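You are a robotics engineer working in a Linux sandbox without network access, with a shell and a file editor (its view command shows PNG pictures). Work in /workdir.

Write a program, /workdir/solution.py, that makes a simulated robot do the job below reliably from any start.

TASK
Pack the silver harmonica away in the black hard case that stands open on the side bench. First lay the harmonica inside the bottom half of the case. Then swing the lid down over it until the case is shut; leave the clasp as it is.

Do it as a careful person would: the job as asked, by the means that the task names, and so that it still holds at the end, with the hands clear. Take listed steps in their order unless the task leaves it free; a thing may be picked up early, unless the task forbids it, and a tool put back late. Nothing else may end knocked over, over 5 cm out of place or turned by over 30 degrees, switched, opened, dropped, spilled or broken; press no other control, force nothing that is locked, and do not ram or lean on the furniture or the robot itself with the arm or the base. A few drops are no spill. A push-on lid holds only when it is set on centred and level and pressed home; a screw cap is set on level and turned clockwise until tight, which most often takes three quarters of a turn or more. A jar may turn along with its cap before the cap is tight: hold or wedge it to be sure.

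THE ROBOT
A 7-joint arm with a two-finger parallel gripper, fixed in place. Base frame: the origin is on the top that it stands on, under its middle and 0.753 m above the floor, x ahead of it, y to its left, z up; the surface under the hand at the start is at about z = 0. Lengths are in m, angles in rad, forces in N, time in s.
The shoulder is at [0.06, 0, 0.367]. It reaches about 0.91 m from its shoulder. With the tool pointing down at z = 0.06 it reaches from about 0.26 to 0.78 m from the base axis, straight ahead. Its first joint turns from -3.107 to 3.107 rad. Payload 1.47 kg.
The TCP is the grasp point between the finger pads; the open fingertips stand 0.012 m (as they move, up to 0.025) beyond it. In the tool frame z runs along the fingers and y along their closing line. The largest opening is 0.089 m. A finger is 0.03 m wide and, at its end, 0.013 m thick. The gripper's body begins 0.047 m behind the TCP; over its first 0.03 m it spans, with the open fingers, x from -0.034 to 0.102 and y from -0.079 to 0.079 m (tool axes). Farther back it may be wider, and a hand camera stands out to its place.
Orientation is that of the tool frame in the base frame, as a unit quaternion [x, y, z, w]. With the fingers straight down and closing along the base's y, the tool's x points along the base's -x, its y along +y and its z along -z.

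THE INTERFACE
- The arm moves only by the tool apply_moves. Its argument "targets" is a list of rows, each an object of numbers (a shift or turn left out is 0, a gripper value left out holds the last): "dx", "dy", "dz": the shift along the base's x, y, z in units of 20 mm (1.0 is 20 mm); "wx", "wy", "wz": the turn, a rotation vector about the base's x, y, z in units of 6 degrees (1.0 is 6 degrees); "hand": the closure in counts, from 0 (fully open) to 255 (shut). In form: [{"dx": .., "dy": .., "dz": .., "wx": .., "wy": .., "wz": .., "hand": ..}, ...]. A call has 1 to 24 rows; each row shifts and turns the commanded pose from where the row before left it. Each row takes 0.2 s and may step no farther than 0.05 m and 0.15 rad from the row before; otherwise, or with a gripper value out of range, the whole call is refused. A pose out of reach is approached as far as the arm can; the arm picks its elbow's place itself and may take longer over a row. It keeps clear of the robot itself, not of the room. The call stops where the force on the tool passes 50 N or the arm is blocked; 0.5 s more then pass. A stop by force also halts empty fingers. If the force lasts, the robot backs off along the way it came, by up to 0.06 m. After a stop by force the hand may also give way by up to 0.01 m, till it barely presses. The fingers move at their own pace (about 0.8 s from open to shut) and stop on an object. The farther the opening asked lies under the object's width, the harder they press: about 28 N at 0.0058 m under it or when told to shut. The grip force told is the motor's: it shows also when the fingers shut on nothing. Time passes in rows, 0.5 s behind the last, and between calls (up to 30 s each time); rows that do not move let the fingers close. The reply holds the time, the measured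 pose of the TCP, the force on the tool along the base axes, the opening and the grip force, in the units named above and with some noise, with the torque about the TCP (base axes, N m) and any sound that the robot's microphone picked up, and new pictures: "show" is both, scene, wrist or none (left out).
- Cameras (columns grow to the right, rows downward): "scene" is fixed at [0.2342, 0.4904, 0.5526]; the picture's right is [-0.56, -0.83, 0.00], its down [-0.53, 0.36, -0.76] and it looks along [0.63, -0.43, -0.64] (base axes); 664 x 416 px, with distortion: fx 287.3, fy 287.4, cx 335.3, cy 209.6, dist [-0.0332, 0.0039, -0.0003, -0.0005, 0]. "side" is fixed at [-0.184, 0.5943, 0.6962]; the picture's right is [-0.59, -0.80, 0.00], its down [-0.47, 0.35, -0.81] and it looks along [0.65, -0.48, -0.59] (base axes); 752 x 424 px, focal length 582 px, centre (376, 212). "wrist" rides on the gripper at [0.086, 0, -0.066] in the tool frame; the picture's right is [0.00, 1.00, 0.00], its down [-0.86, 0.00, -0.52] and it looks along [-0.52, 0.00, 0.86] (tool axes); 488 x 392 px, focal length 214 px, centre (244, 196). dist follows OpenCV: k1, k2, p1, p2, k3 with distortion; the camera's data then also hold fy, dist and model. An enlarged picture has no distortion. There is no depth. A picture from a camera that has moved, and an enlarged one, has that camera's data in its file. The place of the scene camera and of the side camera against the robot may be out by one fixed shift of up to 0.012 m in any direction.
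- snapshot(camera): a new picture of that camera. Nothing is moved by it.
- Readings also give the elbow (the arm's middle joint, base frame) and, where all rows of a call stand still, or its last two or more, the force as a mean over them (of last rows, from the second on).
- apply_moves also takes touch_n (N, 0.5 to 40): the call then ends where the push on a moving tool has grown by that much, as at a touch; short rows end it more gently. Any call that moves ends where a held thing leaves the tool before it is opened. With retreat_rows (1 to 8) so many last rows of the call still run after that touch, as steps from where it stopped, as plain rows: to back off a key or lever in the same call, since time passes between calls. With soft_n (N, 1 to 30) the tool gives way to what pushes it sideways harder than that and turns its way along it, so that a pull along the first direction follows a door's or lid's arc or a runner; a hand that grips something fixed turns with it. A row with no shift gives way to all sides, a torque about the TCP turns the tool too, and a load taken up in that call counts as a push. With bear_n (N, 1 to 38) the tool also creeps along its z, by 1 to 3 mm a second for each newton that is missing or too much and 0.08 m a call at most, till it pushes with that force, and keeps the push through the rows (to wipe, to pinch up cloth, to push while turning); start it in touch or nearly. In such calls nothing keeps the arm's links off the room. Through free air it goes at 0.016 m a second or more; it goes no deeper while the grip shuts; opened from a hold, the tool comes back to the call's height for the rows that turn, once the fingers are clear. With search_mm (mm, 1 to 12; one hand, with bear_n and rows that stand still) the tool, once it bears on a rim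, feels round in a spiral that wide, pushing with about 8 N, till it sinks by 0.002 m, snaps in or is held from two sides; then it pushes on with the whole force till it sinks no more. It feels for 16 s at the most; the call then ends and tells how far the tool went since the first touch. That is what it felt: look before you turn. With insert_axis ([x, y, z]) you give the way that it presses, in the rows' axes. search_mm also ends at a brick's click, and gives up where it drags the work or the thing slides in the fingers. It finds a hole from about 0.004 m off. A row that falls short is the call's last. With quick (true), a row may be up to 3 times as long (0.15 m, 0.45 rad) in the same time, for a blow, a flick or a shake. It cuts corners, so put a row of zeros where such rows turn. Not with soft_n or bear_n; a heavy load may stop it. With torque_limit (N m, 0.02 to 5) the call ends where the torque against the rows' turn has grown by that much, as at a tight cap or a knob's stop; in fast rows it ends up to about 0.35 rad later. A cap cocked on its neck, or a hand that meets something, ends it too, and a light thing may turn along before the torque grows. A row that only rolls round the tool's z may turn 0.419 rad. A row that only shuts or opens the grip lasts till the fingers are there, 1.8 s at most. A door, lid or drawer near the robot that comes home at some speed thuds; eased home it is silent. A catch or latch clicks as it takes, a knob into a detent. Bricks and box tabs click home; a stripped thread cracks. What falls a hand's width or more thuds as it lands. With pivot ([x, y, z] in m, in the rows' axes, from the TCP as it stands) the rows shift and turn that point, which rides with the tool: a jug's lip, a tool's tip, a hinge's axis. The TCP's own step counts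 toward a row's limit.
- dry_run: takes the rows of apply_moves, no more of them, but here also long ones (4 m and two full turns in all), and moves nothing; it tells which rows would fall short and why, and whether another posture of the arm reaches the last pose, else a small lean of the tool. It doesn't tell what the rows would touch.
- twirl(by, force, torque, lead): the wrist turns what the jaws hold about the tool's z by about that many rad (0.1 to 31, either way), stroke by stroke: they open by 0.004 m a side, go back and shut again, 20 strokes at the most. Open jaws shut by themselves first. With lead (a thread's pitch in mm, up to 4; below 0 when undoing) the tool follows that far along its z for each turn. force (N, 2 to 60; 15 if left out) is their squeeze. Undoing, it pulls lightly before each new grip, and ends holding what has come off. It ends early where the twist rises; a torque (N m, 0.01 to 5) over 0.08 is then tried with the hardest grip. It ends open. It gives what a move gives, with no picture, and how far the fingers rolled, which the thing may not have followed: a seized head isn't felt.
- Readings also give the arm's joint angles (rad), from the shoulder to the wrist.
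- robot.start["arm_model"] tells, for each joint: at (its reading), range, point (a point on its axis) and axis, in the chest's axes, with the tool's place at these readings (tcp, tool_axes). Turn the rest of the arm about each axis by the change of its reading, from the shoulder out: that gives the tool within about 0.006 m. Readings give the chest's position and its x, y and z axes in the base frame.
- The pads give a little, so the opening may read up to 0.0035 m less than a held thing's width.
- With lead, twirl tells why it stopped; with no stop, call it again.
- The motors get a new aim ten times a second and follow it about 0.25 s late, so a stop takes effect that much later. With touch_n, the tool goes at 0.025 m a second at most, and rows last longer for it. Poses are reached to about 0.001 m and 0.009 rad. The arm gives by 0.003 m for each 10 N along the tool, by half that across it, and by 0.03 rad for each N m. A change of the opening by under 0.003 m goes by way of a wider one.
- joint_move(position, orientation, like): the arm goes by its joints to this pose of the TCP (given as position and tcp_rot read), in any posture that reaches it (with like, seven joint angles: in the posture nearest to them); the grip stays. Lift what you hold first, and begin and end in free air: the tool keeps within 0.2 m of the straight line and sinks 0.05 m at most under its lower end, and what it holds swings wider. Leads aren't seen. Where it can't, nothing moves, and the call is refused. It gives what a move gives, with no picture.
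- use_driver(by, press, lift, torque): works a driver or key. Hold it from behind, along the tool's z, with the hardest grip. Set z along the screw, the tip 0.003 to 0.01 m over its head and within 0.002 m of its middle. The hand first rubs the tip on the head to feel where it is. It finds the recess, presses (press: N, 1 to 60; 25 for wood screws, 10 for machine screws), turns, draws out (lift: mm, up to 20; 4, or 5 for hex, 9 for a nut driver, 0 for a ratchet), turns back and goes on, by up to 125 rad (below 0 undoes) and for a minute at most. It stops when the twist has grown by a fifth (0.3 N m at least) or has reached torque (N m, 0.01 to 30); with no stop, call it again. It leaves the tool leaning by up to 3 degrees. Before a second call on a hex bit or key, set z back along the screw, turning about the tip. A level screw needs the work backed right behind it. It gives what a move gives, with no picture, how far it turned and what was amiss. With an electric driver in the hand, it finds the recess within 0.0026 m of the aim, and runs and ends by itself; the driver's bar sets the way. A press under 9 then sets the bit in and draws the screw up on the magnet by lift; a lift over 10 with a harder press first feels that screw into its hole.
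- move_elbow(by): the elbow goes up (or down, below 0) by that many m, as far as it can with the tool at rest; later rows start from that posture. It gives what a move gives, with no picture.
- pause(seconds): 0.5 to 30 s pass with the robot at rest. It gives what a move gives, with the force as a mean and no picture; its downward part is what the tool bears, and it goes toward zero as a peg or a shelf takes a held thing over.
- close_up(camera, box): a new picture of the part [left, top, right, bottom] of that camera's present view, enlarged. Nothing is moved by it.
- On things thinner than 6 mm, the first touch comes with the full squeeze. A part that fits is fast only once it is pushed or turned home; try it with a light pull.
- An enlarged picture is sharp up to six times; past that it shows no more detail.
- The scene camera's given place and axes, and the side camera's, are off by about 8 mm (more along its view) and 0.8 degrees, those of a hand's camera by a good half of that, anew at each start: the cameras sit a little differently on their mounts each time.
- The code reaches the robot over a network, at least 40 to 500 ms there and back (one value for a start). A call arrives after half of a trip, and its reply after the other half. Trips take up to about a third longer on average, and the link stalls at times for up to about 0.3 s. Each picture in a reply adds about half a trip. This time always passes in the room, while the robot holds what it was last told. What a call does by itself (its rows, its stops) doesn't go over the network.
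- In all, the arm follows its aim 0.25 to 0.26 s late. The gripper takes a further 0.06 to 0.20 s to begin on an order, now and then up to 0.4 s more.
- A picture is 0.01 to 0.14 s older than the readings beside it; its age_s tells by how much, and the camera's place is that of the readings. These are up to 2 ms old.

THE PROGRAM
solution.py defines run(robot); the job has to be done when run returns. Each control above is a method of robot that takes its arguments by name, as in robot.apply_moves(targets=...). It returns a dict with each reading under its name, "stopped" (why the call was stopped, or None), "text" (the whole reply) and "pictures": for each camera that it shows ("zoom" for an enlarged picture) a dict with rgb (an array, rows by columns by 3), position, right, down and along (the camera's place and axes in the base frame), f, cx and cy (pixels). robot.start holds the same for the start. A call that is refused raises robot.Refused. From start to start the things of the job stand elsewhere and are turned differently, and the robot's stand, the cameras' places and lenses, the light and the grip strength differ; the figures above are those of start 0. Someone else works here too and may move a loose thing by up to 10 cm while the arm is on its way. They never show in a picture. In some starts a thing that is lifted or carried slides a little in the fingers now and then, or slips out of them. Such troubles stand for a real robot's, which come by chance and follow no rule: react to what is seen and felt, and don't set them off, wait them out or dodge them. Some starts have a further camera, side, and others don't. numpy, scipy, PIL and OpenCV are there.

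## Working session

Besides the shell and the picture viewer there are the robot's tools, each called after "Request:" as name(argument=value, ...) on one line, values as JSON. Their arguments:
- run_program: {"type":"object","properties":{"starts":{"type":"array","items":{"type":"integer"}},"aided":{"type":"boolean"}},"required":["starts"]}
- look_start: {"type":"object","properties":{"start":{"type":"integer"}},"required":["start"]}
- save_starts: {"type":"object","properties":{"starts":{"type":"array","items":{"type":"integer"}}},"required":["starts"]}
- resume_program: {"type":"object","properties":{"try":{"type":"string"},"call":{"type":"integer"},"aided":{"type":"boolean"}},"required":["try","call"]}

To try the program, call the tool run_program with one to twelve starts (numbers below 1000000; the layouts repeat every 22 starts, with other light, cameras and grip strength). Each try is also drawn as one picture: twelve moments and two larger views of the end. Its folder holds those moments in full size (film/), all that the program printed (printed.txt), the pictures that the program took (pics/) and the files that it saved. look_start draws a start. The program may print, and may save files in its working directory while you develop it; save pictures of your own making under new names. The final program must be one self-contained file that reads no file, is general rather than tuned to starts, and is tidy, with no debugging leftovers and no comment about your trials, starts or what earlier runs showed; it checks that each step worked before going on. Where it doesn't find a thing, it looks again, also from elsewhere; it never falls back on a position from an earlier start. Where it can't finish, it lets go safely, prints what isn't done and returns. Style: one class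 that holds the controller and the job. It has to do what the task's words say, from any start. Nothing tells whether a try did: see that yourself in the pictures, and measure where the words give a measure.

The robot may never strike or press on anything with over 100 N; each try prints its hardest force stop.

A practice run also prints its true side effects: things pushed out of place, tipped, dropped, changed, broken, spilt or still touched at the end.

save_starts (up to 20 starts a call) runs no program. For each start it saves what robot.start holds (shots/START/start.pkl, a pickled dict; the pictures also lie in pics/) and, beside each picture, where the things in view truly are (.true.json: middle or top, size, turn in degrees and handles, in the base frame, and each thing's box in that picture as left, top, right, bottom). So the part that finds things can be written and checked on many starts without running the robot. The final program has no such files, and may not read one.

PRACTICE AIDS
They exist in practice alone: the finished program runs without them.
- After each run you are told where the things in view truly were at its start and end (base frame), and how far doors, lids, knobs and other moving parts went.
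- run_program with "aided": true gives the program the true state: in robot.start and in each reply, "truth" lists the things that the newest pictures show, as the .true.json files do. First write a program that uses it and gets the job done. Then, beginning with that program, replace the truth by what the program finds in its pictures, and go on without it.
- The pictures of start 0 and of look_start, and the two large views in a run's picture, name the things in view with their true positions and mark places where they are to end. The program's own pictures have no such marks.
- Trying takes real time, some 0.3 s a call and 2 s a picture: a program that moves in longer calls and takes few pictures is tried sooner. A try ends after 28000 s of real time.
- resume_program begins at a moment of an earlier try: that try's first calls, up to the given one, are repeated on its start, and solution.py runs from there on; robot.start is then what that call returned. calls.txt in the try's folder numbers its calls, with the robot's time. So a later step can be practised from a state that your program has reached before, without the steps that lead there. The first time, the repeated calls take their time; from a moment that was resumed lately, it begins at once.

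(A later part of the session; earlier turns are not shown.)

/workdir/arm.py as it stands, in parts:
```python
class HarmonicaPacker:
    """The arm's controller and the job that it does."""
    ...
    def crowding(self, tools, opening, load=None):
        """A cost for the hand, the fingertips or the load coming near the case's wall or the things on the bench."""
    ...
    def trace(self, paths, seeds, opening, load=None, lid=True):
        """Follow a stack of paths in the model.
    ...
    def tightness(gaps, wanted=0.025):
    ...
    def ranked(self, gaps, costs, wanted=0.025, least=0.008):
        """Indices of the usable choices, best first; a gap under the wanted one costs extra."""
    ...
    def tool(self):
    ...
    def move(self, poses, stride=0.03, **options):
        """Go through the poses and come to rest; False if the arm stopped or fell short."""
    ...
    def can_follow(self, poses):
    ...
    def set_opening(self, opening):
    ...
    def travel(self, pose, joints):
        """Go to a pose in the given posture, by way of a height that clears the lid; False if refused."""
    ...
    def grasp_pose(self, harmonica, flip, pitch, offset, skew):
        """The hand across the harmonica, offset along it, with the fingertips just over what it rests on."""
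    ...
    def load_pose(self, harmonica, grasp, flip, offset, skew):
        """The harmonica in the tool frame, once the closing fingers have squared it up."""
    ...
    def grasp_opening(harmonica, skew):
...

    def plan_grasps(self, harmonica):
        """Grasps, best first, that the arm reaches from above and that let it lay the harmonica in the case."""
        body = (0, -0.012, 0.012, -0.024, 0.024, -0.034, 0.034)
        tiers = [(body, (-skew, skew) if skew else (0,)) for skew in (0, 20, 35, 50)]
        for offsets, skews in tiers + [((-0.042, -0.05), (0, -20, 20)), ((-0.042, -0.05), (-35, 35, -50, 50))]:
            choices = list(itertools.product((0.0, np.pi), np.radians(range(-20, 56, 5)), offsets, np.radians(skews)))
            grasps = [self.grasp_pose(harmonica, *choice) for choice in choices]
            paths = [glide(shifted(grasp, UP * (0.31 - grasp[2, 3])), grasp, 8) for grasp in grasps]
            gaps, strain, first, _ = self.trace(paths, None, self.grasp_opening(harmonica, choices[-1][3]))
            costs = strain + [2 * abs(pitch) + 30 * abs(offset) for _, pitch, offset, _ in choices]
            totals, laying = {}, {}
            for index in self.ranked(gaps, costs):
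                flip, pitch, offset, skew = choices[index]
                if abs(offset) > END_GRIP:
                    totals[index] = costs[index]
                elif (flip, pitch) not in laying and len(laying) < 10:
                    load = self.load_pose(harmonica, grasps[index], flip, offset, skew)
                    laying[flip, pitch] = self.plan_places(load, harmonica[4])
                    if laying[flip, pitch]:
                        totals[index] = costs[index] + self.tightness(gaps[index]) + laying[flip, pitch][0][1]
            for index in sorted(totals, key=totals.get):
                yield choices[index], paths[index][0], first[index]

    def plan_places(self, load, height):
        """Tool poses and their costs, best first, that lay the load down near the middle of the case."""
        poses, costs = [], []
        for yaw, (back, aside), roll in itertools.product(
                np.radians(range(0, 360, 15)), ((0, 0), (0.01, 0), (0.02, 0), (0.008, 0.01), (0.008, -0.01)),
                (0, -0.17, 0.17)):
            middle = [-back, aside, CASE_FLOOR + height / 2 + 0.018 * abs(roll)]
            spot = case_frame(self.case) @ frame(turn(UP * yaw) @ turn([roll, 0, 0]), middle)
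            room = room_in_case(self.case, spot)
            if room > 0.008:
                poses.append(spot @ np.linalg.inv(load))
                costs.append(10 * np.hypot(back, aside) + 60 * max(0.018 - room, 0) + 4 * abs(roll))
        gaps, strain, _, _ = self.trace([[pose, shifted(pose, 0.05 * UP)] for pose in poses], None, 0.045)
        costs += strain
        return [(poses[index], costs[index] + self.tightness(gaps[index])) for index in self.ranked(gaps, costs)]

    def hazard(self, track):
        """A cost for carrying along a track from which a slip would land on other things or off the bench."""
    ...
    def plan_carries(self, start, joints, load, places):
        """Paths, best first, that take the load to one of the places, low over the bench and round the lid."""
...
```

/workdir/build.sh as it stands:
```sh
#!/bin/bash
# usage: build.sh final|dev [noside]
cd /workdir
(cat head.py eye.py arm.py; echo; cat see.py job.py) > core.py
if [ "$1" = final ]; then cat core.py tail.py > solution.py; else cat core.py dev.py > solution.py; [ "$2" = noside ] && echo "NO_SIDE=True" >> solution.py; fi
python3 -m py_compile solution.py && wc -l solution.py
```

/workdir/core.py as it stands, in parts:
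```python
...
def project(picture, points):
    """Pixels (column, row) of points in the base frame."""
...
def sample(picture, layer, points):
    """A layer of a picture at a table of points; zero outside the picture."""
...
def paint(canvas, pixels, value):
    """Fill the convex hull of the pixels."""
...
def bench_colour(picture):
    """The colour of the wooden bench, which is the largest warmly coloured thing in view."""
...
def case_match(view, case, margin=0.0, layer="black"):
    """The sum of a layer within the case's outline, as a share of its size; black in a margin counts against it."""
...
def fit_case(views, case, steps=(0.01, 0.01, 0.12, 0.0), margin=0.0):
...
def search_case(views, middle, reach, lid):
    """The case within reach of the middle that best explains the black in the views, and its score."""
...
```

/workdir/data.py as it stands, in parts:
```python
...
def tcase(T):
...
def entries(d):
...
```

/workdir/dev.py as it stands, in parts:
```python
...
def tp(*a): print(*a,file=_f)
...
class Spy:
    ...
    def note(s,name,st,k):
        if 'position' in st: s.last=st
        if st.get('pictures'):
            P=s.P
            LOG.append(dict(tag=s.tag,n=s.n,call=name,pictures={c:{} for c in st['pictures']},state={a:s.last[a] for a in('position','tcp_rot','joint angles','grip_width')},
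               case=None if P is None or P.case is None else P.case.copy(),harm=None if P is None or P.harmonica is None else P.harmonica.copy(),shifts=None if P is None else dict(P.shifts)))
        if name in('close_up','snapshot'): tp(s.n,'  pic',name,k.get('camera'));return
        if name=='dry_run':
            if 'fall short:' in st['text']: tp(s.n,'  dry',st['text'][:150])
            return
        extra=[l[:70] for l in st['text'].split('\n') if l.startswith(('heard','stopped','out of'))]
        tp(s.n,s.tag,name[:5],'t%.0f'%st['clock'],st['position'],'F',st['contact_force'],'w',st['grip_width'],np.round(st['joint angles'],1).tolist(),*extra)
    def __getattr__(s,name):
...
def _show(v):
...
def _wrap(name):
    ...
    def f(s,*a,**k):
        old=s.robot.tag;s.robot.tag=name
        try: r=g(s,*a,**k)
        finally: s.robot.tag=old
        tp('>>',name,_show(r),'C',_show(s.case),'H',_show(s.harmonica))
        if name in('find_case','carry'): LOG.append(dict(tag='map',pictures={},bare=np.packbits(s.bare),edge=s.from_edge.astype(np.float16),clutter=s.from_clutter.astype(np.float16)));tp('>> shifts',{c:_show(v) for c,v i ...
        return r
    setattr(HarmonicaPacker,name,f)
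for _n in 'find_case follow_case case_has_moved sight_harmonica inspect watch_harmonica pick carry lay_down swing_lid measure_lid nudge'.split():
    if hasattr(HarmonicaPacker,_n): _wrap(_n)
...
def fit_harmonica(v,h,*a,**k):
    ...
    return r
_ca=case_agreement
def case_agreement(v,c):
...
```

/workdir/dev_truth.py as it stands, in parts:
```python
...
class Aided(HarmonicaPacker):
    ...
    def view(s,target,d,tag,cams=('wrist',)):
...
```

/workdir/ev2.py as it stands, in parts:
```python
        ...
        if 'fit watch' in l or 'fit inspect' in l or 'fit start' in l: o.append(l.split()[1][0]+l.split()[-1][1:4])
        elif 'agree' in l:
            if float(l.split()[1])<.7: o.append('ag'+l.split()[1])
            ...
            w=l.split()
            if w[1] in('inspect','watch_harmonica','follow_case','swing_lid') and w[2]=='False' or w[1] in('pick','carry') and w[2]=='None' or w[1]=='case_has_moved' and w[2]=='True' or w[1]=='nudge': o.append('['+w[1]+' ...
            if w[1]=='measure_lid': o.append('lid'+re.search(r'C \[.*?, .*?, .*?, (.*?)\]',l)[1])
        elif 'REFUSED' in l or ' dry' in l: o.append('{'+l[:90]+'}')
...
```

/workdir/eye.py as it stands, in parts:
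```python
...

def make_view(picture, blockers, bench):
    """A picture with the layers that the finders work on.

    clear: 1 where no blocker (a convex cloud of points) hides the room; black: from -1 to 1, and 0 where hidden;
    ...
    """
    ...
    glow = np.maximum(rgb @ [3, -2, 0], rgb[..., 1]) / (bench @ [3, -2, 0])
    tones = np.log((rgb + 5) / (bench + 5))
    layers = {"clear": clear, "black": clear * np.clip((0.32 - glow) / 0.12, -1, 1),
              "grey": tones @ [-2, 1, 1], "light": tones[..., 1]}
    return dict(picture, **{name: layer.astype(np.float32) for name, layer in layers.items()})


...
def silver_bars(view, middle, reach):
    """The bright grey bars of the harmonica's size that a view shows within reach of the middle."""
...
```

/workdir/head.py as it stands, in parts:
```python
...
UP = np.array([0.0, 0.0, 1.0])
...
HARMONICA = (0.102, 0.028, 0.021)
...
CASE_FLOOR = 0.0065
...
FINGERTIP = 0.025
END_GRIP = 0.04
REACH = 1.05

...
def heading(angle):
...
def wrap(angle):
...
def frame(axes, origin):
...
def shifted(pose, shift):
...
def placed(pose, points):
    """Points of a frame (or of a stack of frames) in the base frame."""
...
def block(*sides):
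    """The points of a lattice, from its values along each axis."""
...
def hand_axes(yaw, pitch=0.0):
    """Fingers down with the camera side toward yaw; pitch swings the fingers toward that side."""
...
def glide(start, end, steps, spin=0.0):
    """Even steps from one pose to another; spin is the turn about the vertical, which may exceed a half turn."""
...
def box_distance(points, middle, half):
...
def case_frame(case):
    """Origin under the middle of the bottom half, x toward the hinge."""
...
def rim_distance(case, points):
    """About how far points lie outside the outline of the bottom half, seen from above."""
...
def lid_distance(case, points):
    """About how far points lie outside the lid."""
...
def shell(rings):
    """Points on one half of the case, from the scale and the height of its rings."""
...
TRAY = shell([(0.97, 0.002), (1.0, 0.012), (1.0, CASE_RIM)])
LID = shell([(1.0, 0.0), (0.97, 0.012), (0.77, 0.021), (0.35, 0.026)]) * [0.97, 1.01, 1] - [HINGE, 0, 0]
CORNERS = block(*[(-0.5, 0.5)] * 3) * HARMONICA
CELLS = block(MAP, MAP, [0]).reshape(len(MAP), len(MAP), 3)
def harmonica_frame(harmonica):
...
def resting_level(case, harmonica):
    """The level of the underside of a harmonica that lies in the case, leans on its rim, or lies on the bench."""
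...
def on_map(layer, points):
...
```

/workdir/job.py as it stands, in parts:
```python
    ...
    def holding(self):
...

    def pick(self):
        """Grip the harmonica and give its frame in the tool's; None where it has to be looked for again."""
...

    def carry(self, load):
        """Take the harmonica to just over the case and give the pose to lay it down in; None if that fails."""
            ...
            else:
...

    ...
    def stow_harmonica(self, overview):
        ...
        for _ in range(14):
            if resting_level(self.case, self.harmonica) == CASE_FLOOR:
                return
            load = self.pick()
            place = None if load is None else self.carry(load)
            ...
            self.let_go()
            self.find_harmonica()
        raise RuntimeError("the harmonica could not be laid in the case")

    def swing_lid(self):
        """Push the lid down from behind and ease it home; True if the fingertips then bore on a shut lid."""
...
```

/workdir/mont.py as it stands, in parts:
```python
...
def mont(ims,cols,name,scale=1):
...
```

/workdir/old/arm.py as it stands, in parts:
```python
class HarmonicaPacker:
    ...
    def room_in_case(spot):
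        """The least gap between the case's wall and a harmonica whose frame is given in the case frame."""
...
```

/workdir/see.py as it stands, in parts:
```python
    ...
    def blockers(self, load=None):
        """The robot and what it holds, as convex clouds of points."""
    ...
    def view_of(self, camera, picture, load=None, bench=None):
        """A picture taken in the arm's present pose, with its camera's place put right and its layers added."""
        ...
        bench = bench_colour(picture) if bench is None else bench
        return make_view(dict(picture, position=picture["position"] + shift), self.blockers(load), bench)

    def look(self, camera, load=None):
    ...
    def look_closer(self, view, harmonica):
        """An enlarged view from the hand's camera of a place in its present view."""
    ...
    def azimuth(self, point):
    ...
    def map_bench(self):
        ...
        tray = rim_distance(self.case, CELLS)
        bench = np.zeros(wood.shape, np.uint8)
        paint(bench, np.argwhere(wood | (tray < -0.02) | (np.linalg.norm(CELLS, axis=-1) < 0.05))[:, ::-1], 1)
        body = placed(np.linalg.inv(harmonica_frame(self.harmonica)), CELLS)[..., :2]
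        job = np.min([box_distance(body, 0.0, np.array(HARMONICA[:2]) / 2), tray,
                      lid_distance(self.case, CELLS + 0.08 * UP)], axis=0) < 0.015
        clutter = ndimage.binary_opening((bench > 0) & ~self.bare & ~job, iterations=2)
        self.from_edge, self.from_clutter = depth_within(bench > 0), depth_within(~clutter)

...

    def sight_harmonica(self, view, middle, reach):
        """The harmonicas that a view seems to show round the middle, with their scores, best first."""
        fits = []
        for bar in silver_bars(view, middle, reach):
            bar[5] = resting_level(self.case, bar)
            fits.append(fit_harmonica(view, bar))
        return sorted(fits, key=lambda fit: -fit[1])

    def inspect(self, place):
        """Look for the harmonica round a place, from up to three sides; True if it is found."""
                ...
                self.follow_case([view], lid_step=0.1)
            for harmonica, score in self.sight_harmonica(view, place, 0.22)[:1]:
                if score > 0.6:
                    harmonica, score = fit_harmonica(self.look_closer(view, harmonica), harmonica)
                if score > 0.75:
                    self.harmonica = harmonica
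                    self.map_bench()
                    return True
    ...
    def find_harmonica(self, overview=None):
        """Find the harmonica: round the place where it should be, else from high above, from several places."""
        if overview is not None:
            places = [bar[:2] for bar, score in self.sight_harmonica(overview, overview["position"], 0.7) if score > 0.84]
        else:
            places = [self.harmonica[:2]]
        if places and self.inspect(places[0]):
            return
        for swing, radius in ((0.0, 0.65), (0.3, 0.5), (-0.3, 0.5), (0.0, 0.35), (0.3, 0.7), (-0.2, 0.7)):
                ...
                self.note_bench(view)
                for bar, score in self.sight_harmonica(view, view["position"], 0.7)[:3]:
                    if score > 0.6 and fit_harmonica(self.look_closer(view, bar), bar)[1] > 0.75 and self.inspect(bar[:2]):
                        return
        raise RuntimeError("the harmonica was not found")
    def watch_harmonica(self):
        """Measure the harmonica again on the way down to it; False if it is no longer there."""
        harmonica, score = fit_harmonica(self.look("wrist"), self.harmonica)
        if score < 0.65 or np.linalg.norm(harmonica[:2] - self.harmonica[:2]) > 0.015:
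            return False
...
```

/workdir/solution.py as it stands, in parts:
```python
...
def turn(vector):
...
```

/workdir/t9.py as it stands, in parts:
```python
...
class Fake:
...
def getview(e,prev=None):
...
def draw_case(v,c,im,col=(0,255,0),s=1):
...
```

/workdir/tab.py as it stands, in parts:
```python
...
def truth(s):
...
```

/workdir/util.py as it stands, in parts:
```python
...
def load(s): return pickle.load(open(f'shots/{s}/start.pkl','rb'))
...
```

```bash
cd /workdir && cat > t11.py <<'EOF'
exec(open('/workdir/t9.py').read())
ims=[];rows=[]
for d in sorted(glob.glob('runs/00[78]_*')):
    E=entries(d);out=[]
    C=[e['case'] for e in E if e['case'] is not None and e['tag']!='find_case'][0]
    for i,e in enumerate(E):
        if e['cam']=='zoom' or e['tag'] not in('find_case','measure_lid'): continue
        P,v=getview(e)
        c=C if e['tag']=='find_case' else np.r_[e['case'][:3],0]
        c,_=fit_case([v],c,(0.006,0.006,0.06,0))
        a=case_agreement([v],c);out.append('%s%s%.2f'%(e['tag'][0],e['cam'][1],a))
        rows.append((a,v,c,d[9:]+e['file'][-10:]))
    print(d[5:],' '.join(out))
rows=[r for r in rows if case_match(r[1],r[2],layer='clear')>.3]
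for a,v,c,n in sorted(rows,key=lambda r:r[0])[:6]:
    s=0.33*2/ (0.3*v['f']/np.linalg.norm(v['position']-np.r_[c[:2],0]))*300
    im=cv2.resize(v['rgb'],None,fx=s,fy=s,interpolation=cv2.INTER_CUBIC);draw_case(v,c,im,s=s)
    u=(project(v,np.array([[c[0],c[1],0.03]]))[0]*s).astype(int)
    b=cv2.resize(((v['black']+1)*127).astype(np.uint8),None,fx=s,fy=s);b=np.dstack([b]*3).copy();draw_case(v,c,b,s=s)
    for q in (im,b): ims.append(lab(q[max(u[1]-130,0):u[1]+130,max(u[0]-160,0):u[0]+160],n+' %.2f'%a))
mont(ims,4,'m1')
EOF
python3 t11.py
```

```text
007_start100 fr0.81 fr0.90 fi0.88 fc0.87 mc0.78 mr0.85 mi0.80
007_start101 fr0.75 fr0.69 fi0.85 fc0.91 mc0.83 mr0.63 mi0.86
007_start102 fr0.90 fr0.91 fc0.96 fi0.88 mc0.96 mr0.90 mi0.86
008_start103 fr0.84 fr0.89 fi0.88 fc0.95 mc0.85 mr0.90 mi0.83
008_start104 fr0.80 fr0.83 fc0.87 fi0.83 mc0.68 mr0.82 mi0.84
008_start105 fr0.90 fr0.92 fc0.98 fi0.96 mc0.95 mr0.92 mi0.98
008_start106 fr0.86 fr0.88 fc0.92 fi0.90 mc0.89 mr0.70 mi0.83
008_start107 fr0.70 fr0.74 fi0.87 fc0.89 mc0.69 mr0.68 mi0.79
008_start108 fr0.71 fr0.77 fc0.83 fi0.85
008_start109 fr0.83 fr0.92 fc0.95 fi0.90 mc0.93 mr0.96 mi0.86
008_start110 fr0.71 fr0.72 fc0.84 fi0.85 mc0.77 mr0.62 mi0.77
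008_start111 fr0.83 fr0.90 fi0.91 fc0.71 mc0.95 mr0.96 mi0.91
008_start112 fr0.82 fr0.87 fc0.78 fi0.95 mc0.82 mr0.88 mi0.94
```

View /workdir/pics/m1.png

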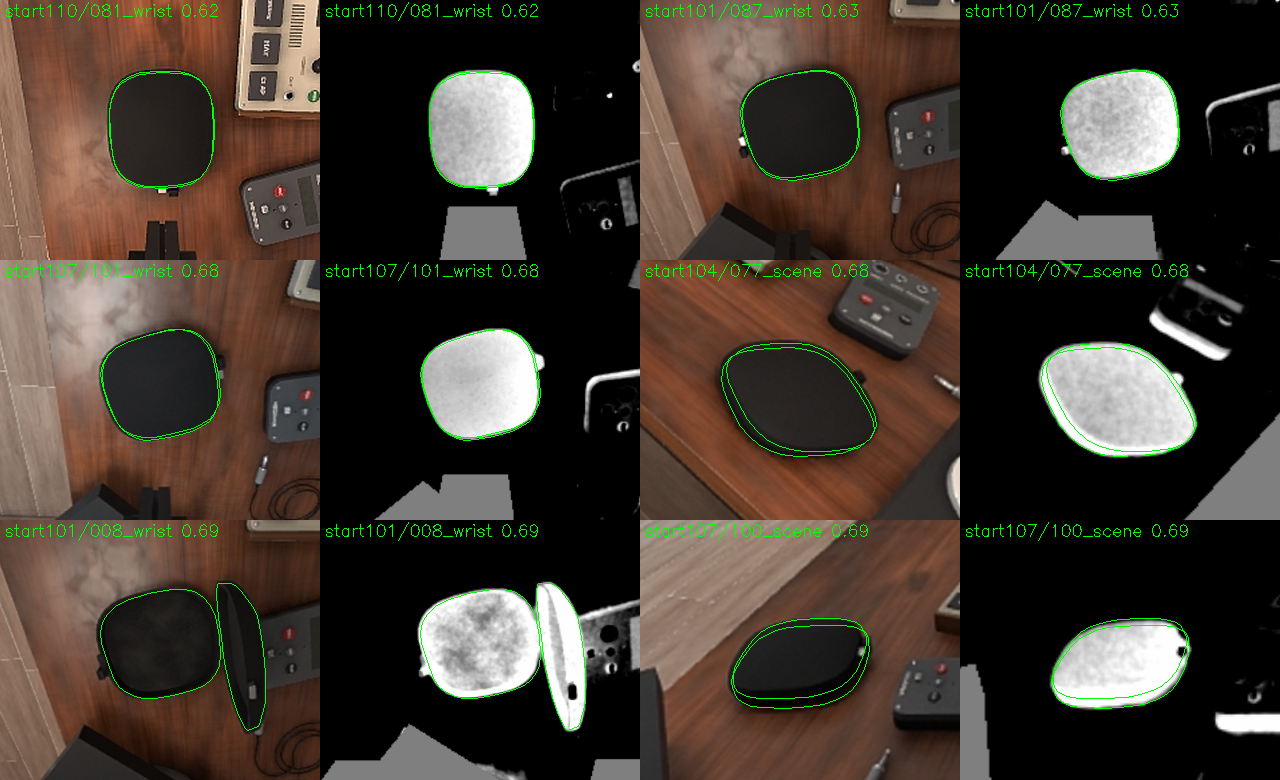

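```bash
cd /workdir && cat tab.py | head -20; cat > t12.py <<'EOF'
exec(open('/workdir/t9.py').read())
def glow_of(p,v,c):
    bench=bench_colour(p);rgb=cv2.GaussianBlur(p['rgb'].astype(np.float32),(0,0),.6)
    g=(np.maximum(rgb@[3,-2,0],rgb[...,1])/(bench@[3,-2,0])).astype(np.float32)
    pts=placed(case_frame(c),block(np.linspace(-.04,.04,9),np.linspace(-.04,.04,9),[0.012]))[None]
    cl=sample(v,v['clear'],pts)>.9
    if cl.mean()<.5: return None
    return np.median(sample(v,g,pts)[cl]),bench
R={}
for s in sorted(map(int,os.listdir('shots'))):
    st=load(s);P=HarmonicaPacker(Fake(st))
    try: c=tcase(truth(s))
    except Exception as e: continue
    for cam,p in st['pictures'].items():
        r=glow_of(p,P.view_of(cam,p),c)
        if r: R.setdefault(cam,[]).append((round(float(r[0]),2),s))
for d in sorted(glob.glob('runs/00[78]_*')):
    E=entries(d);C=[e['case'] for e in E if e['case'] is not None and e['tag']!='find_case'][0]
    e=[e for e in E if e['tag']=='find_case' and e['cam']=='wrist'][-1]
    P,v=getview(e);r=glow_of(v,v,C);R.setdefault('top',[]).append((round(float(r[0]),2),d[-3:],r[1].round().tolist()))
for k,v in R.items(): print(k,len(v),sorted(v)[::-1][:8],'median',np.median([a[0] for a in v]))
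EOF
python3 t12.py
```

```text
import json,glob,pickle,numpy as np
def truth(s):
    d={}
    for f in glob.glob(f'shots/{s}/pics/*.true.json'):
        for t in json.load(open(f))['things']: d[t['name']]=t
    return d
if __name__=='__main__':
  for s in range(40):
    d=truth(s); st=pickle.load(open(f'shots/{s}/start.pkl','rb'))
    h=d.get('harmonica'); c=d['hard case']; l=d['hard case lid']
    print(s,'H',h and (h['centre'],h['size'],h['yaw']),'C',c['centre'],c['size'],c['yaw'],'L',l['pivot'],l['axis'],l['now'],l['shut_open'],l['handles'],'tcp',st['position'])
  for s in range(22): print(s,[k for k in truth(s)])
scene 40 [(0.28, 17), (0.25, 2), (0.24, 31), (0.24, 19), (0.24, 8), (0.23, 24), (0.23, 5), (0.23, 0)] median 0.2
wrist 34 [(0.3, 27), (0.27, 17), (0.26, 31), (0.25, 37), (0.25, 24), (0.25, 13), (0.23, 12), (0.23, 8)] median 0.2
side 40 [(0.26, 17), (0.24, 31), (0.24, 27), (0.24, 24), (0.24, 12), (0.23, 37), (0.23, 23), (0.22, 25)] median 0.2
top 13 [(0.26, '101', [72.0, 43.0, 30.0]), (0.25, '108', [114.0, 72.0, 51.0]), (0.24, '110', [96.0, 57.0, 40.0]), (0.24, '104', [95.0, 58.0, 41.0]), (0.23, '106', [75.0, 46.0, 35.0]), (0.22, '107', [80.0, 51.0, 38.0]), (0.22, '103', [84.0, 54.0, 39.0]), (0.22, '100', [82.0, 47.0, 31.0])] median 0.22
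```

```bash
cd /workdir && cat > t13.py <<'EOF'
exec(open('/workdir/t9.py').read())
def col_of(p,v,c):
    bench=bench_colour(p);rgb=cv2.GaussianBlur(p['rgb'].astype(np.float32),(0,0),.6)
    pts=placed(case_frame(c),block(np.linspace(-.04,.04,9),np.linspace(-.04,.04,9),[0.012]))[None]
    cl=sample(v,v['clear'],pts)>.9
    if cl.mean()<.5: return None
    return np.median(sample(v,rgb,pts)[cl],axis=0),bench
R={}
for s in sorted(map(int,os.listdir('shots'))):
    st=load(s);P=HarmonicaPacker(Fake(st));c=tcase(truth(s))
    for cam,p in st['pictures'].items():
        r=col_of(p,P.view_of(cam,p),c)
        if r: R.setdefault(cam,[]).append((s,*r))
for d in sorted(glob.glob('runs/00[78]_*')):
    E=entries(d);C=[e['case'] for e in E if e['case'] is not None and e['tag']!='find_case'][0]
    e=[e for e in E if e['tag']=='find_case' and e['cam']=='wrist'][-1]
    P,v=getview(e);R.setdefault('top',[]).append((d[-3:],*col_of(v,v,C)))
np.set_printoptions(precision=2,suppress=True,linewidth=200)
for k,v in R.items():
    c=np.array([a[1] for a in v]);b=np.array([a[2] for a in v]);q=c/b
    old=np.maximum(c@[3,-2,0],c[:,1])/(b@[3,-2,0]);new=np.maximum(q@[1.69,-.69,0],.344*q[:,1])
    Q=[0,.1,.5,.9,1]
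    print(k,'old',np.quantile(old,Q),'new',np.quantile(new,Q),'r',np.quantile(q[:,0],Q),'g',np.quantile(q[:,1],Q),'Rb/Gb',np.quantile(b[:,0]/b[:,1],Q))
    for i in np.argsort(-old)[:3]: print('   ',v[i][0],c[i],b[i],old[i].round(2),new[i].round(2))
EOF
python3 t13.py
```

```text
scene old [0.08 0.17 0.2  0.24 0.28] new [0.08 0.17 0.2  0.23 0.29] r [0.14 0.28 0.32 0.38 0.41] g [0.23 0.42 0.49 0.59 0.63] Rb/Gb [1.5  1.54 1.62 1.7  1.83]
    17 [53.27 49.27 42.45] [128.68  82.6   58.32] 0.28 0.29
    2 [39.36 36.54 35.69] [99.56 61.28 46.44] 0.26 0.26
    19 [38.92 40.28 41.66] [98.8  64.12 46.64] 0.24 0.23
wrist old [0.17 0.18 0.2  0.25 0.3 ] new [0.17 0.18 0.2  0.24 0.28] r [0.26 0.3  0.33 0.39 0.42] g [0.39 0.45 0.52 0.6  0.65] Rb/Gb [1.5  1.57 1.63 1.7  1.78]
    27 [42.86 35.78 31.84] [102.32  57.4   39.4 ] 0.3 0.28
    17 [40.73 36.12 29.19] [103.84  61.16  38.32] 0.26 0.26
    31 [35.87 33.6  30.29] [86.96 52.8  36.28] 0.26 0.26
side old [0.16 0.18 0.2  0.24 0.26] new [0.16 0.18 0.21 0.23 0.25] r [0.26 0.29 0.32 0.37 0.39] g [0.4  0.44 0.51 0.58 0.61] Rb/Gb [1.53 1.56 1.64 1.71 1.78]
    17 [33.66 30.26 26.49] [85.58 50.32 33.04] 0.26 0.25
    31 [37.76 35.22 31.65] [97.04 58.52 40.4 ] 0.25 0.24
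    27 [32.81 29.55 28.16] [88.36 51.84 36.76] 0.24 0.23
top old [0.15 0.19 0.22 0.25 0.26] new [0.14 0.2  0.21 0.25 0.26] r [0.23 0.32 0.34 0.4  0.42] g [0.36 0.5  0.52 0.62 0.65] Rb/Gb [1.5  1.56 1.62 1.72 1.78]
    101 [29.28 26.97 25.06] [72.   43.16 30.32] 0.26 0.26
    108 [47.72 46.37 44.79] [114.48  71.88  51.16] 0.25 0.26
    104 [36.86 35.11 33.33] [94.9  57.56 40.96] 0.24 0.24
```

```bash
cd /workdir && mkdir -p old/v8 && cp head.py eye.py arm.py see.py job.py dev.py old/v8/ && python3 - <<'EOF'
import re
def sub(f,a,b):
    s=open(f).read();assert s.count(a)==1,(f,a,s.count(a));open(f,'w').write(s.replace(a,b))
# adaptive black
sub('eye.py','def make_view(picture, blockers, bench):','def make_view(picture, blockers, bench, case):')
sub('eye.py','''    tones = np.log((rgb + 5) / (bench + 5))
    layers = {"clear": clear, "black": clear * np.clip((0.32 - glow) / 0.12, -1, 1),
''','''    limit = 0.32
    if case is not None:
        shades = sample(picture, (glow * clear).astype(np.float32), placed(case_frame(case), LINING)[None])
        shades = shades[(shades > 0.05) & (shades < 0.4)]
        if len(shades) > 20:
            limit = max(limit, 1.45 * np.median(shades))
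    tones = np.log((rgb + 5) / (bench + 5))
    layers = {"clear": clear, "black": clear * np.clip(3 * (1 - glow / limit), -1, 1),
''')
sub('head.py','LID = shell(','LINING = shell([(scale, CASE_FLOOR) for scale in (0.2, 0.45, 0.7)])\nLID = shell(')
sub('head.py','END_GRIP = 0.04\n','')
sub('see.py','self.blockers(load), bench)','self.blockers(load), bench, self.case)')
# place-dependent proof
sub('see.py','''    def sight_harmonica(self, view, middle, reach):
        """The harmonicas that a view seems to show round the middle, with their scores, best first."""
        fits = []
        for bar in silver_bars(view, middle, reach):
            bar[5] = resting_level(self.case, bar)
            fits.append(fit_harmonica(view, bar))
        return sorted(fits, key=lambda fit: -fit[1])
''','''    def rate(self, view, bar):
        """Fit a harmonica at a bar, and give it with its score over the score needed at that place.

        Its covers mirror the room and may look dark; less proof is needed where nothing else can be taken for it.
        """
        bar, score = fit_harmonica(view, np.r_[bar[:5], resting_level(self.case, bar)])
        spot = np.r_[bar[:2], 0][None]
        if rim_distance(self.case, spot)[0] < 0:
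            return bar, score - 0.45
        was_bare = min(on_map(self.from_clutter, spot)[0], on_map(self.from_edge, spot)[0]) > 0.01
        return bar, score - (0.62 if was_bare and self.harmonica is not None else 0.75)

    def sight_harmonica(self, view, middle, reach, least=-0.15):
        """The bars round the middle that may be the harmonica, best first."""
        fits = sorted((self.rate(view, bar) for bar in silver_bars(view, middle, reach)), key=lambda fit: -fit[1])
        return [bar for bar, margin in fits if margin > least]
''')
sub('see.py','''            for harmonica, score in self.sight_harmonica(view, place, 0.22)[:1]:
                if score > 0.6:
                    harmonica, score = fit_harmonica(self.look_closer(view, harmonica), harmonica)
                if score > 0.75:
                    self.harmonica = harmonica
''','''            for bar in self.sight_harmonica(view, place, 0.22)[:2]:
                harmonica, margin = self.rate(self.look_closer(view, bar), bar)
                if margin > 0:
                    self.harmonica = harmonica
''')
sub('see.py','''        if overview is not None:
            places = [bar[:2] for bar, score in self.sight_harmonica(overview, overview["position"], 0.7) if score > 0.84]
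        else:
            places = [self.harmonica[:2]]
        if places and self.inspect(places[0]):
''','''        bars = [self.harmonica] if overview is None else self.sight_harmonica(overview, overview["position"], 0.7, 0.09)
        if bars and self.inspect(bars[0][:2]):
''')
sub('see.py','''                for bar, score in self.sight_harmonica(view, view["position"], 0.7)[:3]:
                    if score > 0.6 and fit_harmonica(self.look_closer(view, bar), bar)[1] > 0.75 and self.inspect(bar[:2]):
''','''                for bar in self.sight_harmonica(view, view["position"], 0.7)[:3]:
                    if self.rate(self.look_closer(view, bar), bar)[1] > 0 and self.inspect(bar[:2]):
''')
sub('see.py','''        harmonica, score = fit_harmonica(self.look("wrist"), self.harmonica)
        if score < 0.65 or np''','''        harmonica, margin = self.rate(self.look("wrist"), self.harmonica)
        if margin < 0 or np''')
EOF
grep -n "END_GRIP" *.py | grep -v "^core\|^solution"; grep -c . dev_aided.py; cat dev_aided.py | head -30
```

```text
arm.py:250:                if abs(offset) > END_GRIP:
job.py:13:            if abs(offset) < END_GRIP:
job.py:34:        if abs(offset) > END_GRIP:
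25

import pickle
_f=open('trace.txt','w',buffering=1)
def trace_print(*a): print(*a,file=_f)
class Spy:
    def __init__(s,r):
        s.r=r;s.start=r.start;s.Refused=r.Refused;s.T={};s.log=[];s.n=0;s.tag='start';s.last=r.start;s.note('start',r.start,{})
    def note(s,name,st,k):
        for t in st.get('truth') or []:
            if t['name'] in('harmonica','hard case','hard case lid'):
                s.T[t['name']]=t
        if 'position' in st: s.last=st
        if st.get('pictures'):
            s.log.append(dict(tag=s.tag,n=s.n,call=name,T=dict(s.T),seen=[t['name'] for t in st.get('truth') or []],pictures={c:{a:b for a,b in p.items() if a!='rgb'} for c,p in st['pictures'].items()},state={a:s.last[a] for a in('position','tcp_rot','joint angles','grip_width')}))
        if name in('close_up','snapshot'): return
        if name=='dry_run': trace_print(s.n,'  dry',st['text'][:150]);return
        extra=[l[:60] for l in st['text'].split('\n') if l.startswith(('heard','stopped','out of'))]
        h=s.T.get('harmonica');c=s.T.get('hard case')
        trace_print(s.n,s.tag,name[:5],'t%.0f'%st['clock'],st['position'],'F',st['contact_force'],'w',st['grip_width'],np.round(st['joint angles'],1).tolist(),*extra,*(['H',h['centre'],h['yaw'],h['tilt']] if h else []),*(['C',c['centre'][:2],c['yaw'],s.T['hard case lid']['now']] if c else []))
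    def __getattr__(s,name):
        def f(**k):
            s.n+=1
            try: st=getattr(s.r,name)(**k)
            except s.Refused as e: trace_print(s.n,name,'REFUSED',e);raise
            s.note(name,st,k);return st
        return f
```

```bash
cd /workdir && python3 - <<'EOF'
def sub(f,a,b):
    s=open(f).read();assert s.count(a)==1,(f,a,s.count(a));open(f,'w').write(s.replace(a,b))
s=open('arm.py').read()
a=s.index('    def plan_grasps');b=s.index('    def plan_places')
s=s[:a]+'''    def plan_grasps(self, harmonica):
        """Grasps, best first, that the arm reaches from above and that let it lay the harmonica in the case."""
        offsets = (0, -0.012, 0.012, -0.024, 0.024, -0.034, 0.034)
        for skews in ((0,), (-20, 20), (-35, 35), (-50, 50)):
            choices = list(itertools.product((0.0, np.pi), np.radians(range(-20, 56, 5)), offsets, np.radians(skews)))
            grasps = np.array([self.grasp_pose(harmonica, *choice) for choice in choices])
            opening = self.grasp_opening(harmonica, choices[-1][3])
            paths = [glide(shifted(grasp, UP * (0.31 - grasp[2, 3])), grasp, 8) for grasp in grasps]
            gaps, strain, first, _ = self.trace(paths, None, opening)
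            gaps[self.crowding(grasps, opening) > 1.4] = -1.0
            costs = strain + [2 * abs(pitch) + 30 * abs(offset) for _, pitch, offset, _ in choices]
            totals, laying = {}, {}
            for index in self.ranked(gaps, costs):
                flip, pitch, offset, skew = choices[index]
                if (flip, pitch) not in laying and len(laying) < 10:
                    load = self.load_pose(harmonica, grasps[index], flip, offset, skew)
                    laying[flip, pitch] = self.plan_places(load, harmonica[4])
                    if laying[flip, pitch]:
                        totals[index] = costs[index] + self.tightness(gaps[index]) + laying[flip, pitch][0][1]
            for index in sorted(totals, key=totals.get):
                yield choices[index], paths[index][0], first[index]

    def way_out(self, harmonica):
        """The shift that takes the harmonica to the middle of the case if it is over it, else into the open."""
        body = harmonica_frame(harmonica)
        if rim_distance(self.case, body[None, :3, 3])[0] < 0:
            return np.r_[self.case[:2] - harmonica[:2], 0]
        ways = 0.045 * np.array([heading(angle) for angle in np.radians(range(0, 360, 15))])
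        outline = placed(body, block(np.linspace(-0.05, 0.05, 7), (-0.014, 0.014), [0])) + ways[:, None]
        space = np.min([rim_distance(self.case, outline), lid_distance(self.case, outline + 0.08 * UP) - 0.02,
                        on_map(self.from_clutter, outline), on_map(self.from_edge, outline)], axis=(0, 2))
        radii = np.linalg.norm((body[:3, 3] + ways - self.shoulder)[:, :2], axis=1)
        return ways[np.argmax(np.minimum(space, 0.04) - 0.5 * np.maximum(np.abs(radii - 0.5) - 0.2, 0))]

    def plan_drags(self, harmonica):
        """Paths and first postures, best first, on which the shut fingertips bear on the harmonica and draw it free."""
        way = self.way_out(harmonica)
        paths, costs = [], []
        for swing, pitch, offset in itertools.product(
                np.radians(range(-180, 180, 30)), np.radians(range(0, 61, 12)), (0, -0.02, 0.02, -0.038, 0.038)):
            axes = hand_axes(self.azimuth(harmonica) + swing, pitch)
            spot = placed(harmonica_frame(harmonica), np.array([[offset, 0, harmonica[4] / 2]]))[0]
            touch = frame(axes, spot - axes @ [-0.0145 * np.sign(pitch), 0, FINGERTIP])
            entry = glide(shifted(touch, UP * (0.34 - touch[2, 3])), touch, 8)
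            paths.append(np.vstack([entry, [shifted(touch, way)]]))
            costs.append(2 * pitch + 30 * abs(offset) + 0.15 * abs(swing))
        gaps, strain, first, _ = self.trace(paths, None, 0.0)
        return [(paths[index], first[index]) for index in self.ranked(gaps, costs + strain)]

'''+s[b:]
open('arm.py','w').write(s)
s=open('job.py').read()
a=s.index('    def pick');b=s.index('    def carry')
s=s[:a]+'''    def drag(self):
        """Draw the harmonica away from what keeps the fingers from closing round it."""
        for path, posture in self.plan_drags(self.harmonica):
            if self.travel(path[0], posture) and self.can_follow(path[1:]):
                break
        else:
            raise RuntimeError("the harmonica is out of reach")
        self.set_opening(0.0)
        touch, way = path[-2], path[-1][:3, 3] - path[-2][:3, 3]
        if (self.move([shifted(touch, 0.03 * UP)])
                and not self.move([shifted(touch, -0.014 * UP)], stride=0.003, touch_n=4)):
            pressed = shifted(self.tool, -0.002 * UP)
            self.move([pressed, shifted(pressed, way)], stride=0.005)
        self.move([shifted(self.tool, 0.03 * UP)], stride=0.015)

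    def pick(self):
        """Grip the harmonica and give its frame in the tool's; None where it has to be looked for again."""
        for choice, top, posture in self.plan_grasps(self.harmonica):
            flip, _, offset, skew = choice
            grasp = self.grasp_pose(self.harmonica, *choice)
            load = self.load_pose(self.harmonica, grasp, flip, offset, skew)
            joints = self.trace([glide(top, grasp, 8)], posture, 0.0)[3][0]
            places = self.plan_places(load, self.harmonica[4])[:8]
            if (next(self.plan_carries(grasp, joints, load, places), None) is not None
                    and self.travel(top, posture) and self.can_follow([grasp])):
                break
        else:
            return self.drag()
        self.set_opening(self.grasp_opening(self.harmonica, skew))
        for height in (0.13, 0.04):
            if not (self.move([shifted(grasp, height * UP)]) and self.watch_harmonica()):
                return None
            grasp = self.grasp_pose(self.harmonica, *choice)
        self.move([shifted(grasp, 0.03 * UP)])
        if not self.move([grasp], stride=0.005, touch_n=5):
            if self.tool[2, 3] > grasp[2, 3] + 0.006:
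                self.move([shifted(self.tool, 0.03 * UP)])
                return self.drag() if self.watch_harmonica() else None
            self.move([shifted(self.tool, 0.002 * UP)])
        self.set_opening(0.0)
        return self.load_pose(self.harmonica, self.tool, flip, offset, skew) if self.holding() else None

'''+s[b:]
open('job.py','w').write(s)
sub('job.py','''            if resting_level(self.case, self.harmonica) == CASE_FLOOR:
                return
''','')
sub('job.py','''            self.find_harmonica()
        raise''','''            self.find_harmonica()
            if room_in_case(self.case, harmonica_frame(self.harmonica)) > 0.001:
                return
        raise''')
sub('see.py','''        bench = np.zeros(wood.shape, np.uint8)
        paint(bench, np.argwhere(wood | (tray < -0.02) | (np.linalg.norm(CELLS, axis=-1) < 0.05))[:, ::-1], 1)
        body = placed(np.linalg.inv(harmonica_frame(self.harmonica)), CELLS)[..., :2]
        job = np.min([box_distance(body, 0.0, np.array(HARMONICA[:2]) / 2), tray,
                      lid_distance(self.case, CELLS + 0.08 * UP)], axis=0) < 0.015
''','''        local = placed(np.linalg.inv(harmonica_frame(self.harmonica)), CELLS)[..., :2]
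        body = box_distance(local, 0.0, np.array(HARMONICA[:2]) / 2)
        bench = np.zeros(wood.shape, np.uint8)
        borne = (tray < -0.02) | (body < 0) | (np.linalg.norm(CELLS, axis=-1) < 0.05)
        paint(bench, np.argwhere(wood | borne)[:, ::-1], 1)
        job = np.min([body, tray, lid_distance(self.case, CELLS + 0.08 * UP)], axis=0) < 0.015
''')
# dev harness: truth in the trace when aided, and experiments
sub('dev.py',"'w',st['grip_width'],np.round(st['joint angles'],1).tolist(),*extra)","'w',st['grip_width'],np.round(st['joint angles'],1).tolist(),*extra)")
sub('dev.py',"        if 'position' in st: s.last=st\n","""        if 'position' in st: s.last=st
        if name=='snapshot':
            T={t['name']:t for t in st.get('truth') or []}
            if 'harmonica' in T: tp('   TRUE H',T['harmonica']['centre'],T['harmonica']['yaw'],T['harmonica']['tilt'],*(['C',T['hard case']['centre'],T['hard case']['yaw']] if 'hard case' in T else []))
""")
sub('dev.py','measure_lid nudge','measure_lid drag')
sub('dev.py','''_ca=case_agreement''','''_pg=HarmonicaPacker.plan_grasps
def _pg2(s,h):
    for c,top,q in _pg(s,h):
        tp('   grasp',np.round(c,3).tolist(),'crowd %.2f'%s.crowding(s.grasp_pose(h,*c)[None],s.grasp_opening(h,c[3]))[0]);yield c,top,q
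HarmonicaPacker.plan_grasps=_pg2
_ca=case_agreement''')
sub('dev.py',"tp('>>',name,_show(r),'C',_show(s.case),'H',_show(s.harmonica))","tp('>>',name,_show(r),'C',_show(s.case),'H',_show(s.harmonica),*(['room %.4f'%room_in_case(s.case,harmonica_frame(s.harmonica))] if name=='inspect' and r else []))")
sub('ev2.py',"w[1]=='nudge'","w[1]=='drag'")
sub('ev2.py',"            if w[1]=='measure_lid'","            if 'room' in w and float(w[-1])>-.03: o.append('room%d'%(1000*float(w[-1])))\n            if w[1]=='measure_lid'")
sub('ev2.py',"        elif 'agree' in l:","        elif l.startswith('EXP'): o.append('<'+l+'>')\n        elif l.startswith('   grasp'):\n            if float(l.split()[-1])>0: o.append('crowd'+l.split()[-1])\n        elif 'agree' in l:")
sub('ev2.py',"<.7:","<.6:")
EOF
./build.sh dev && cat t2.py | head -30; python3 - <<'EOF'
exec(open('/workdir/t9.py').read())
print(hand_axes(0,.5), hand_axes(0,.5)@[-0.0145,0,0])
EOF
```

```text
1118 solution.py
exec(open('t1.py').read())
spots=block(np.arange(-.7,.75,.02),np.arange(-.74,.75,.02),(0,));r=np.linalg.norm(spots,axis=1);spots=spots[(r>.18)&(r<.75)]
ims=[]
for s in range(40):
    P=packer(s);B=P.blockers();V={c:read_picture(p,B) for c,p in P.state['pictures'].items()}
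    t=tcase(truth(s));t0=time.time()
    c,sc=search_case(list(V.values()),spots,np.pi/2);t1=time.time()
    c2,sc2=search_case([V['scene'],V['wrist']],spots,np.pi/2)
    print(s,cerr(c,t)[:3],'%.2f'%sc,cerr(c2,t)[:3],'%.2f'%sc2,'%.1fs'%(t1-t0))
    if s in(1,4,9,12): ims+=[draw(V[k],c) for k in('scene','side','wrist')]
mont(ims,3,'m1',.8)
[[ 0.87758256  0.          0.47942554]
 [ 0.         -1.          0.        ]
 [ 0.47942554  0.         -0.87758256]] [-0.01272495  0.         -0.00695167]
```

```bash
cd /workdir && cat > t14.py <<'EOF'
exec(open('/workdir/t9.py').read())
from multiprocessing import Pool
def one(s):
    st=load(s);P=HarmonicaPacker(Fake(st));t=tcase(truth(s))
    V={c:P.view_of(c,p) for c,p in st['pictures'].items()};o=[]
    for cams in (('scene','side','wrist'),('scene','wrist')):
        c,sc=search_case([V[k] for k in cams],np.zeros(2),.8,np.pi/2)
        o+=[np.linalg.norm(c[:2]-t[:2]),abs(wrap(c[2]-t[2])),sc]
    return o
with Pool(4) as p: R=np.array(p.map(one,sorted(map(int,os.listdir('shots')))))
np.set_printoptions(precision=3,suppress=True)
print(len(R),'max',R.max(0),'min',R.min(0),'median',np.median(R,0))
EOF
nproc; time python3 t14.py; python3 t11.py
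```

```text
2
40 max [0.013 0.1   2.95  0.021 0.162 2.073] min [0.001 0.    1.201 0.002 0.001 0.746] median [0.005 0.018 2.096 0.005 0.019 1.383]
007_start100 fr0.90 fr0.92 fi0.90 fc0.87 mc0.83 mr0.90 mi0.85
007_start101 fr0.82 fr0.90 fi0.89 fc0.93 mc0.87 mr0.86 mi0.91
007_start102 fr0.92 fr0.93 fc0.97 fi0.90 mc0.97 mr0.94 mi0.90
008_start103 fr0.87 fr0.91 fi0.90 fc0.96 mc0.89 mr0.94 mi0.88
008_start104 fr0.84 fr0.91 fc0.90 fi0.86 mc0.94 mr0.92 mi0.88
008_start105 fr0.92 fr0.93 fc0.99 fi0.97 mc0.95 mr0.95 mi0.98
008_start106 fr0.90 fr0.91 fc0.93 fi0.92 mc0.91 mr0.87 mi0.87
008_start107 fr0.72 fr0.76 fi0.89 fc0.90 mc0.74 mr0.88 mi0.89
008_start108 fr0.88 fr0.93 fc0.91 fi0.94
008_start109 fr0.84 fr0.94 fc0.96 fi0.92 mc0.95 mr0.97 mi0.91
008_start110 fr0.76 fr0.85 fc0.88 fi0.88 mc0.87 mr0.87 mi0.88
008_start111 fr0.83 fr0.91 fi0.91 fc0.73 mc0.97 mr0.97 mi0.92
008_start112 fr0.84 fr0.90 fc0.81 fi0.96 mc0.88 mr0.93 mi0.96
real	1m14.946s
user	2m21.674s
sys	0m0.880s
```

```bash
cd /workdir && cat > exp.py <<'EOF'

# ---- practice-only experiments (never part of the final file) ----
def _mode(s):
    p=np.array(s.robot.start['position'])
    return next((m for q,m in EXP if np.linalg.norm(p-q)<1e-3),None)
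_carry=HarmonicaPacker.carry
def _carry2(s,load):
    m=_mode(s);first=not hasattr(s,'_done');s._done=True
    if first and m=='belief':
        tp('EXP belief');s.case=s.case+[0.05,-0.06,0.35,0]
    if first and m=='side':
        tp('EXP side');t=shifted(s.tool,0.06*UP);s.move([t]);axis=(t@load)[:3,0]
        for sg in(1,-1):
            q=frame(turn(sg*1.2*axis)@t[:3,:3],t[:3,3]-0.015*UP)
            if s.can_follow([q]) and s.trace([glide(t,q,5)],s.joints,.03)[0][0]>-0.5: break
        s.move([q]);s.set_opening(.05);s.move([shifted(q,-0.07*q[:3,2])]);s.move([shifted(t,.08*UP)]);return None
    place=_carry(s,load)
    if first and place is not None and m and m[0] in'rto':
        kind,target={'radial':(0,0.0),'radialout':(0,0.02),'radialin':(0,-0.025),'tangent':(1,-0.004),'tangentout':(1,0.004),'outside':(1,0.019)}[m]
        body=place@load;best=None
        for sg in(1,-1):
            d=sg*body[:3,kind]*[1,1,0]
            k=min(np.arange(0,.15,.001),key=lambda k:abs(rim_distance(s.case,(body[:3,3]+k*d)[None])[0]-target))
            q=shifted(place,k*d+0.04*UP);g=s.trace([glide(s.tool,q,5)],s.joints,.05,load)[0][0]
            if best is None or g>best[0]: best=(g,q)
        tp('EXP',m,'gap %.3f'%best[0])
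        if best[0]<0.003: return place
        s.move([best[1]],stride=.015)
        if m=='outside': s.move([shifted(best[1],-0.016*UP)],stride=.004,touch_n=3)
        s.set_opening(.04);s.harmonica[:2]=(s.tool@load)[:2,3];return None
    return place
HarmonicaPacker.carry=_carry2
_shut=HarmonicaPacker.shut_lid
def _shut2(s):
    if _mode(s)=='belief': tp('EXP belief2');s.case=s.case+[-0.04,0.05,-0.3,0]
    return _shut(s)
HarmonicaPacker.shut_lid=_shut2
EOF
cat > mkexp.py <<'EOF'
import sys,pickle,os
os.system('./build.sh dev')
E=[(list(pickle.load(open(f'shots/{a.split(":")[0]}/start.pkl','rb'))['position']),a.split(':')[1]) for a in sys.argv[1:]]
open('solution.py','a').write(open('exp.py').read()+'EXP=%r\n'%[([float(x) for x in p],m) for p,m in E])
EOF
python3 mkexp.py 3:radial 4:tangent 5:outside 6:side 7:belief 9:radialout 11:tangentout 13:radialin; tail -1 solution.py | cut -c1-200
```

```text
1118 solution.py
EXP=[([0.4083, 0.3441, 0.3538], 'radial'), ([0.1582, 0.3931, 0.4129], 'tangent'), ([0.0306, 0.4982, 0.3373], 'outside'), ([0.444, 0.2966, 0.3296], 'side'), ([0.4737, 0.2299, 0.3839], 'belief'), ([-0.0
```

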